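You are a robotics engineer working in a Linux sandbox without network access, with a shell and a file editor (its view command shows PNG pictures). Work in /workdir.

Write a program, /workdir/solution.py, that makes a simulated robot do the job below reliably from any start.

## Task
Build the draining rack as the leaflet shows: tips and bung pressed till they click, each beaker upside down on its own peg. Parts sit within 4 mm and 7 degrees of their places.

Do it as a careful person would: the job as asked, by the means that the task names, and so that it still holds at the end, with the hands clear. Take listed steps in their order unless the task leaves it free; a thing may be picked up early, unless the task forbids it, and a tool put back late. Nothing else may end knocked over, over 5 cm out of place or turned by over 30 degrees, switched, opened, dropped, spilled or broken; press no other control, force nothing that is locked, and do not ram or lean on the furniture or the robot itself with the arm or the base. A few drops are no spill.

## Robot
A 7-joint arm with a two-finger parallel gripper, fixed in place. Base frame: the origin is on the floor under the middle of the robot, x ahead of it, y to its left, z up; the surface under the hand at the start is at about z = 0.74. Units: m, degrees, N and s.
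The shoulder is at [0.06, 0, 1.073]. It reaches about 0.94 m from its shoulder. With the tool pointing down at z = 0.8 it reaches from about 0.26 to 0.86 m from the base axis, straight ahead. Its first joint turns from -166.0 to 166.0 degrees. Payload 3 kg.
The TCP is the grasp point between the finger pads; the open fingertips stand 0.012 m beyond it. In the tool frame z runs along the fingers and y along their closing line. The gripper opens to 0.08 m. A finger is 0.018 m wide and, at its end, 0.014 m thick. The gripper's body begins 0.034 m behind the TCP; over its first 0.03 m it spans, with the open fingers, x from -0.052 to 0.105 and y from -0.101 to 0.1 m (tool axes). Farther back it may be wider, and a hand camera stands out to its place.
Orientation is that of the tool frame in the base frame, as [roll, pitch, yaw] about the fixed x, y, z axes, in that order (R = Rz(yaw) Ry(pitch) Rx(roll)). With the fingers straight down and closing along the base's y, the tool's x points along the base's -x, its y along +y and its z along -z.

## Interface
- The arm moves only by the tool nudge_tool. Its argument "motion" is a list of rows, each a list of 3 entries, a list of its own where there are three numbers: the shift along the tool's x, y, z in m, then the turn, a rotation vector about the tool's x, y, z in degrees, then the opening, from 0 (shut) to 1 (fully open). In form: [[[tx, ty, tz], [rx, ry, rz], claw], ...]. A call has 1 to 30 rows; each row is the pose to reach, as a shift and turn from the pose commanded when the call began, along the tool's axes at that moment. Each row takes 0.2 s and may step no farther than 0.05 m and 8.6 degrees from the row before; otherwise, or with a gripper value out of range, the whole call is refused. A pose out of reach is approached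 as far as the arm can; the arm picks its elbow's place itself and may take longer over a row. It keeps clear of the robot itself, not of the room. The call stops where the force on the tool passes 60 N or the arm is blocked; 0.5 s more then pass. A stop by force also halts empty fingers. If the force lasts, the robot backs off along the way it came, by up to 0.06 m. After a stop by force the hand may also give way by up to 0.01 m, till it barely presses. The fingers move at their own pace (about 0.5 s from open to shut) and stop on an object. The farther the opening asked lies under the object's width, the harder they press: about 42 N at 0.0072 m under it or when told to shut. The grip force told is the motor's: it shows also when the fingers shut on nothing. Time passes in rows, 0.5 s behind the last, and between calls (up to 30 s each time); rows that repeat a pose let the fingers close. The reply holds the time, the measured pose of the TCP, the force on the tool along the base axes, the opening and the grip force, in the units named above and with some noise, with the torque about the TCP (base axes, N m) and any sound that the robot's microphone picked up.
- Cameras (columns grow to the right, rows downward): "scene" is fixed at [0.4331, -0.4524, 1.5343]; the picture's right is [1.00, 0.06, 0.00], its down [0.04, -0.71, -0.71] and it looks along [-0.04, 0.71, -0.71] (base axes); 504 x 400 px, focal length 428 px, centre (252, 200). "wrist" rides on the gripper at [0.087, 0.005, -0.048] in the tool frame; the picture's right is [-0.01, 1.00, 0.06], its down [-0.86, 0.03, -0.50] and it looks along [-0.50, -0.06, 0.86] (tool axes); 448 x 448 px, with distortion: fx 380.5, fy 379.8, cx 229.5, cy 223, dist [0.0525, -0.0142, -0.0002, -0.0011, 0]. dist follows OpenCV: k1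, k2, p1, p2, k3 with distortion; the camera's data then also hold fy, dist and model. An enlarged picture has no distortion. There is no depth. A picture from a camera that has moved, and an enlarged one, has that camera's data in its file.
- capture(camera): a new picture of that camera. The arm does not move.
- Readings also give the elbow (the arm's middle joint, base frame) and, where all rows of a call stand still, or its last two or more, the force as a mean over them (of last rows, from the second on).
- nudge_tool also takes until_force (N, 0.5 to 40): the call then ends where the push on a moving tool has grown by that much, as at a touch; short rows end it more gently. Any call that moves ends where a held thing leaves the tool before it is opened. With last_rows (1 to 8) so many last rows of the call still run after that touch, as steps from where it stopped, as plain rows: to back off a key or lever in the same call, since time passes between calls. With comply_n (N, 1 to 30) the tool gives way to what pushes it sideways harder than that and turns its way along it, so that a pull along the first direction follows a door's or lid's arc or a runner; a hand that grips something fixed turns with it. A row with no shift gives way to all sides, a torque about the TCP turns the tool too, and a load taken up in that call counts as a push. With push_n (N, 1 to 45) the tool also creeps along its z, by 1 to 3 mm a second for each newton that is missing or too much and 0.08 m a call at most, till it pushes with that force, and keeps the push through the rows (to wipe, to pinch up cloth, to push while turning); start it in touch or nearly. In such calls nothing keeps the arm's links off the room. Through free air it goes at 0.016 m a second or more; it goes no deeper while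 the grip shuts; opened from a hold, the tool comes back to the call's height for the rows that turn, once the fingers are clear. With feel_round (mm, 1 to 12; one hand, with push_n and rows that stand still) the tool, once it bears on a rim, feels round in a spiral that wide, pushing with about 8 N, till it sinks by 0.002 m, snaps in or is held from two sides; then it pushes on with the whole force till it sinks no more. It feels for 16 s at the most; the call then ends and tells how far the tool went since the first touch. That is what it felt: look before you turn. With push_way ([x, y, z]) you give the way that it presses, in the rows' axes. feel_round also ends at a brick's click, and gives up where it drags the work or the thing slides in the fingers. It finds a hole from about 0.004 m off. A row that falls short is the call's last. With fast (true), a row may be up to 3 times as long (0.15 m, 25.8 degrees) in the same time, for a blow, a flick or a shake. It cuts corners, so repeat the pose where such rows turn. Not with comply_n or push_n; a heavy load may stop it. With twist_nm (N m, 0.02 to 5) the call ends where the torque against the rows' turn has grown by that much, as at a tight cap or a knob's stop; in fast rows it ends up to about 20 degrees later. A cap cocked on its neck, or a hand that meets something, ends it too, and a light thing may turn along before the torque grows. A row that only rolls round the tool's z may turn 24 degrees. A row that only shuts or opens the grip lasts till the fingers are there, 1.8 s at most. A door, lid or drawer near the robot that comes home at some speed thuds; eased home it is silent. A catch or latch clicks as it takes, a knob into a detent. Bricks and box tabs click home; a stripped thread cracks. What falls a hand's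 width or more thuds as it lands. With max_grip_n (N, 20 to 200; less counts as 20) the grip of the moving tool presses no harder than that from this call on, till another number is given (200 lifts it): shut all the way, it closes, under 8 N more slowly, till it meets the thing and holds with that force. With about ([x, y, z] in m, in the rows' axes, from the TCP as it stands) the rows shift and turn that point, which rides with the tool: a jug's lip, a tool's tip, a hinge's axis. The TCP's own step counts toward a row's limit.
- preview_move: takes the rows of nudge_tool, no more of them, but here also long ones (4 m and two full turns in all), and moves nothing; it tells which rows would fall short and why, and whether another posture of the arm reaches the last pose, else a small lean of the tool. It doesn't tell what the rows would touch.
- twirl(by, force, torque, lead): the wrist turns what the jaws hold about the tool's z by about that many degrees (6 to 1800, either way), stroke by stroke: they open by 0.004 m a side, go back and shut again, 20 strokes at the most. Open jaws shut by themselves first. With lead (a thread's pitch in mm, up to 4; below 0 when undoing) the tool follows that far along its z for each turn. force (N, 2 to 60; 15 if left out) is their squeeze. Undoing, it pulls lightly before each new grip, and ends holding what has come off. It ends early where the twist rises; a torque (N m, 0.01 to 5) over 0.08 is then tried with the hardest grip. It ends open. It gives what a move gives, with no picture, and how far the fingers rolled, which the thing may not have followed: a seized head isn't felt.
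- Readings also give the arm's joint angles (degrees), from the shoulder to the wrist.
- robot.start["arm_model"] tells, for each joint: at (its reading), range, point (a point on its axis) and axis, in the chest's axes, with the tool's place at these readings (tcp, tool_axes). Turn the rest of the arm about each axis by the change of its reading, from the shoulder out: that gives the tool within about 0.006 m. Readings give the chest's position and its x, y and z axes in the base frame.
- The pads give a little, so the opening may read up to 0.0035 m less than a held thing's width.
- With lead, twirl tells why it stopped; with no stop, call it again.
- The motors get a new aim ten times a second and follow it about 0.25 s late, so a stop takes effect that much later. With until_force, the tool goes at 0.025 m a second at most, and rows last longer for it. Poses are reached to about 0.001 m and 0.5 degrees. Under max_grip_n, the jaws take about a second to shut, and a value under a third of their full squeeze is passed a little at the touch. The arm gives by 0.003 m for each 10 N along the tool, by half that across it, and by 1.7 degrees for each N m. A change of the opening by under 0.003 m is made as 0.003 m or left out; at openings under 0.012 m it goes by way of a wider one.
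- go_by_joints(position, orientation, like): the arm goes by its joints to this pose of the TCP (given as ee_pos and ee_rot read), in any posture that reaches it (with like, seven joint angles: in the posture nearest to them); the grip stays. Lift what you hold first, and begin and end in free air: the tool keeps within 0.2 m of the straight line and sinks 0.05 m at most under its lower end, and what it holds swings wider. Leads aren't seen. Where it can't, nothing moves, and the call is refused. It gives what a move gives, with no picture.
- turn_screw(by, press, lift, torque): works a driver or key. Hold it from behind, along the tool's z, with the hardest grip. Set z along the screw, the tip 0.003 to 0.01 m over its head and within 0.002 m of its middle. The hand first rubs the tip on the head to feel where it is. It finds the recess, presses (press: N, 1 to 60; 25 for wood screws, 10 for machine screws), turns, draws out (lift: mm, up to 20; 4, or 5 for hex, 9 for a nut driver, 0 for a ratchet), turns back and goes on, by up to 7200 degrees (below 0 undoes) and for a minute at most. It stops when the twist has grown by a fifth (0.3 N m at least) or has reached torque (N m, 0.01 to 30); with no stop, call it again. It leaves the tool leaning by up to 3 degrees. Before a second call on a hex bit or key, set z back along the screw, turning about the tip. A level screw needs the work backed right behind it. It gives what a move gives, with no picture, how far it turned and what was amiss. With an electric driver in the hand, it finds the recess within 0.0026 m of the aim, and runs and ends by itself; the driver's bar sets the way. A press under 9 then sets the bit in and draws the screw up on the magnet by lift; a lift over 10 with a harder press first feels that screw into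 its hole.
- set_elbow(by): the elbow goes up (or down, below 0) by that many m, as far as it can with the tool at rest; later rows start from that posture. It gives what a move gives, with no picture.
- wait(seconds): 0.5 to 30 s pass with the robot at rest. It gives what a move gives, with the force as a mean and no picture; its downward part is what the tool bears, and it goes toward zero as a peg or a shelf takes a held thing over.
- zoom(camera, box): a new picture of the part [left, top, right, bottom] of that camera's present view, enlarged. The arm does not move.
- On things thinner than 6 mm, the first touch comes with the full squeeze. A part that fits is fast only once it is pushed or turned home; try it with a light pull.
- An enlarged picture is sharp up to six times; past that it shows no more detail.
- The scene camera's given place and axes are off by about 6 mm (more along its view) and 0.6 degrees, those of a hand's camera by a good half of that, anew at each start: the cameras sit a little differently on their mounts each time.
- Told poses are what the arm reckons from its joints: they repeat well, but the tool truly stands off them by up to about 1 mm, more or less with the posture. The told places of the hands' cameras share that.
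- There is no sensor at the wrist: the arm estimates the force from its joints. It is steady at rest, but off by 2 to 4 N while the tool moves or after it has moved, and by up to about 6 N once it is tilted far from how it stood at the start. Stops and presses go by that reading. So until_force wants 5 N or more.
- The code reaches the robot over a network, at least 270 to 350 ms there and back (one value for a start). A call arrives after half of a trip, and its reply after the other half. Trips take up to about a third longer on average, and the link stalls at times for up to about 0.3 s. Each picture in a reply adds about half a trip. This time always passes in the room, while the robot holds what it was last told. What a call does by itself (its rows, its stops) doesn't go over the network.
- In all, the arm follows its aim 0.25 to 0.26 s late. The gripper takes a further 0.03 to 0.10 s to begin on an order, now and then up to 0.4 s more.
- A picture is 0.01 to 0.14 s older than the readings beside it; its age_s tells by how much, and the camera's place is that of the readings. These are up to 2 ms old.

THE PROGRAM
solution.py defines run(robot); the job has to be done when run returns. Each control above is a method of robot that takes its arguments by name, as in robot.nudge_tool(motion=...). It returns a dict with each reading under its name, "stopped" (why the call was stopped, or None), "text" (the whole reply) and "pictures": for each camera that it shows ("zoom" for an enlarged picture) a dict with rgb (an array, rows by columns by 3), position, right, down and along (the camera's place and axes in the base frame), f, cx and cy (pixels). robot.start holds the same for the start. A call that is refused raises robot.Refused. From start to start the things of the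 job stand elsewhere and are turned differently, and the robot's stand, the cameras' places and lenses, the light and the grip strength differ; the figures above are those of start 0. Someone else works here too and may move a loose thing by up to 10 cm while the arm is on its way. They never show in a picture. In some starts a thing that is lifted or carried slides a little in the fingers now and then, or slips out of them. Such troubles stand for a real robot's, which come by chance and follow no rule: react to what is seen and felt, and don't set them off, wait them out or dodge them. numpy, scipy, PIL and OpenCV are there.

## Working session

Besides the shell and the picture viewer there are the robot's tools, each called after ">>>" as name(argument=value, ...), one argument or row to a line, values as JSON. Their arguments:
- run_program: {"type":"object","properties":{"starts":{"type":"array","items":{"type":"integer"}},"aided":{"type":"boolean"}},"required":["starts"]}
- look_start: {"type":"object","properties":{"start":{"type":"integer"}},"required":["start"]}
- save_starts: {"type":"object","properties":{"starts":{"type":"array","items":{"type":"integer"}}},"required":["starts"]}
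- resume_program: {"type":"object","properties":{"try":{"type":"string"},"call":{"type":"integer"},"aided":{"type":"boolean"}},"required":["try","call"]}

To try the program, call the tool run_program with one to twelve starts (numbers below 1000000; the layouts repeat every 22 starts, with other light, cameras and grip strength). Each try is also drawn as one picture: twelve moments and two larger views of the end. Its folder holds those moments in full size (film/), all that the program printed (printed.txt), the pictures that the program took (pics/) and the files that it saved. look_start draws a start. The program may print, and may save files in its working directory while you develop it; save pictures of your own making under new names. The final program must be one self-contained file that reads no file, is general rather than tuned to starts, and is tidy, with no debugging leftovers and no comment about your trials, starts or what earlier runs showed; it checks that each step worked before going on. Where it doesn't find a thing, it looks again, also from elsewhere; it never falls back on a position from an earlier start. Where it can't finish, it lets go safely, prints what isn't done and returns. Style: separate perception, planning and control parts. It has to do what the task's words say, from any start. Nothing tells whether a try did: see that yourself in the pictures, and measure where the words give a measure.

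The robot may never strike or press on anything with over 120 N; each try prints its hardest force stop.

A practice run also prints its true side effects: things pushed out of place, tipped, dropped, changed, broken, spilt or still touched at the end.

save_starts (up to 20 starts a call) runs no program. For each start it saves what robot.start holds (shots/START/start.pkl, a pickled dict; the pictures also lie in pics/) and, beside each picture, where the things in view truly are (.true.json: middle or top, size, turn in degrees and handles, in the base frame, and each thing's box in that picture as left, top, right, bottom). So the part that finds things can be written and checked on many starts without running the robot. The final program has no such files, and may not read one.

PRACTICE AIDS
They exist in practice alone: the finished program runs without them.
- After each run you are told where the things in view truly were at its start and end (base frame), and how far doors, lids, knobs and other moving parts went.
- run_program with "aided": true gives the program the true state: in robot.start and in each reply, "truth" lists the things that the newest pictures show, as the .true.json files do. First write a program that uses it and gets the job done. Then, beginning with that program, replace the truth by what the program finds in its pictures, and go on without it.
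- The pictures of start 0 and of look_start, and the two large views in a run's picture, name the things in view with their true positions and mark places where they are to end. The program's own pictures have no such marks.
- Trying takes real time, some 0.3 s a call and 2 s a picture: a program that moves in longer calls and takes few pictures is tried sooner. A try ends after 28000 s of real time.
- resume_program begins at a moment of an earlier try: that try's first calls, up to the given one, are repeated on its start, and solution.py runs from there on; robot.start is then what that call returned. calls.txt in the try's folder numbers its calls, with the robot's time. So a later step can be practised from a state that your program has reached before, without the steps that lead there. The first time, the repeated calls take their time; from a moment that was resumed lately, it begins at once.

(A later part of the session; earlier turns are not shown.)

View /tmp/s.png

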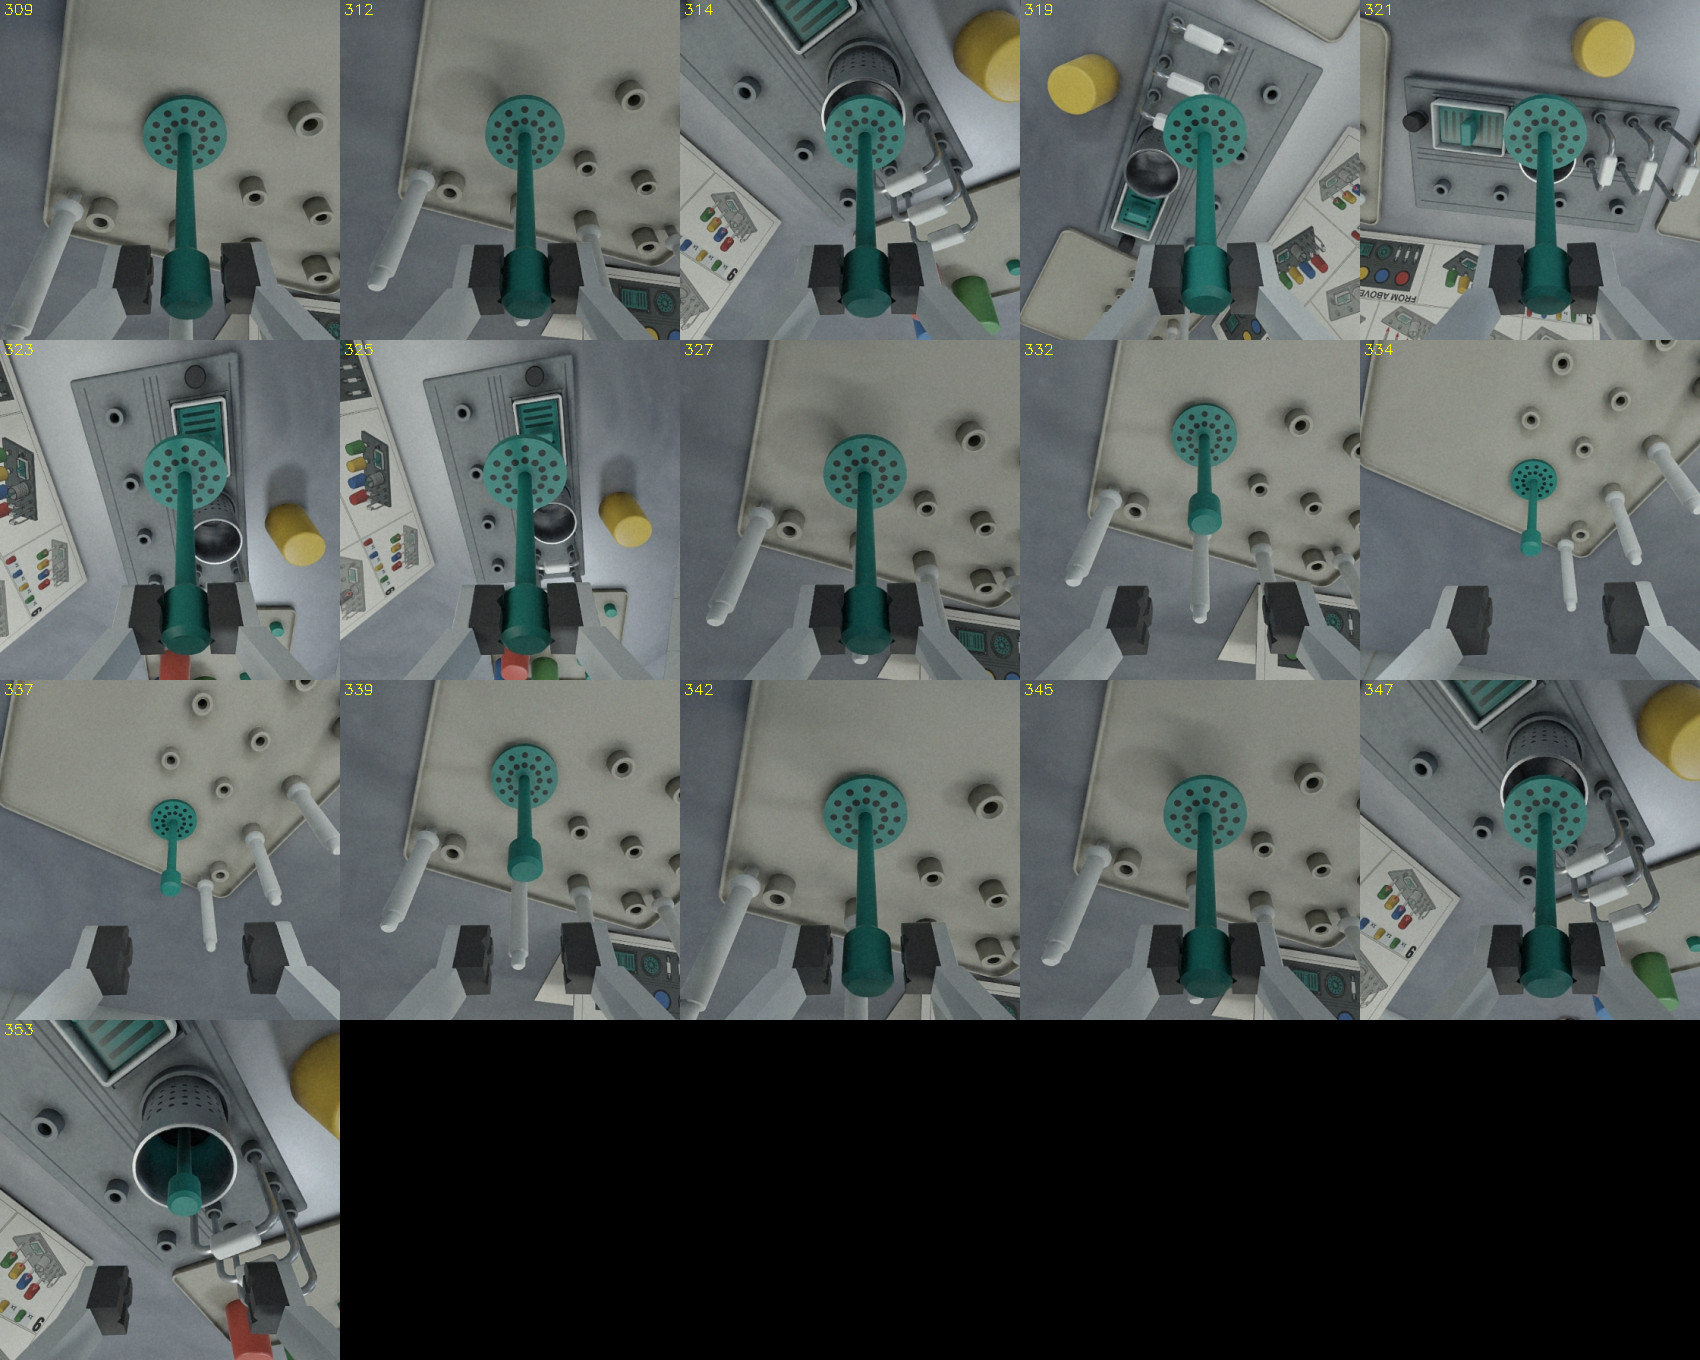

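```bash
cd /workdir && cmp solution.py final_040.py && echo identical && wc -l solution.py && python3 -m py_compile solution.py && echo compiles && grep -nE "open\(|pickle|imwrite|np\.save|np\.load|truth|\.json|DEBUG|debug" solution.py; echo "--- comments mentioning trials/starts:"; grep -niE "start [0-9]|runs?/|trial|earlier run" solution.py; echo "--- imports"; grep -nE "^(import|from) " solution.py; ls runs | tail -3; ls runs/040
```

```text
identical
2267 solution.py
compiles
--- comments mentioning trials/starts:
--- imports
7:import itertools
8:from dataclasses import dataclass, replace
9:from functools import cached_property
11:import cv2
12:import numpy as np
13:from scipy.optimize import least_squares, linear_sum_assignment
14:from scipy.spatial import ConvexHull, Delaunay, cKDTree
15:from scipy.spatial.transform import Rotation
040_start74
040_start75
040_start76ls: cannot access 'runs/040': No such file or directory
```

```bash
cd /workdir && for f in $(find runs/040 -name printed.txt | sort); do echo "== $f"; cat $f | cut -c1-200 | tail -12; done
```

```text
find: ‘runs/040’: No such file or directory
```

```bash
cd /workdir && for d in runs/040_start*; do echo "== $d"; cut -c1-220 $d/printed.txt | tail -12; done
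```

```text
== runs/040_start65
Setback at the beaker: the beaker is no longer where it was
The rack is built.
== runs/040_start66
Setback at the tip: the tip is no longer where it was
Setback at the beaker: the arm was stopped: stopped in row 4: the held thing left the tool; the commanded pose is now the measured one
The rack is built.
== runs/040_start67
Setback at the pot: the pot is no longer where it was
The rack is built.
== runs/040_start68
Setback at the hoop: the arm was stopped: stopped in row 5: the held thing left the tool; the commanded pose is now the measured one
Setback at the beaker: the arm was stopped: stopped in row 4: the held thing left the tool; the commanded pose is now the measured one
Setback at the beaker: the beaker has slipped out of the fingers
The rack is built.
== runs/040_start69
The rack is built.
== runs/040_start70
The rack is built.
== runs/040_start71
The rack is built.
== runs/040_start72
The rack is built.
== runs/040_start73
The rack is built.
== runs/040_start74
Setback at the dish: the dish is no longer where it was
The rack is built.
== runs/040_start75
Setback at the peg: the peg has slipped out of the fingers
Setback at the beaker: the beaker doesn't sit right
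The rack is built.
== runs/040_start76
Setback at the insert: the insert met nothing where its seat should be
The rack is built.
```

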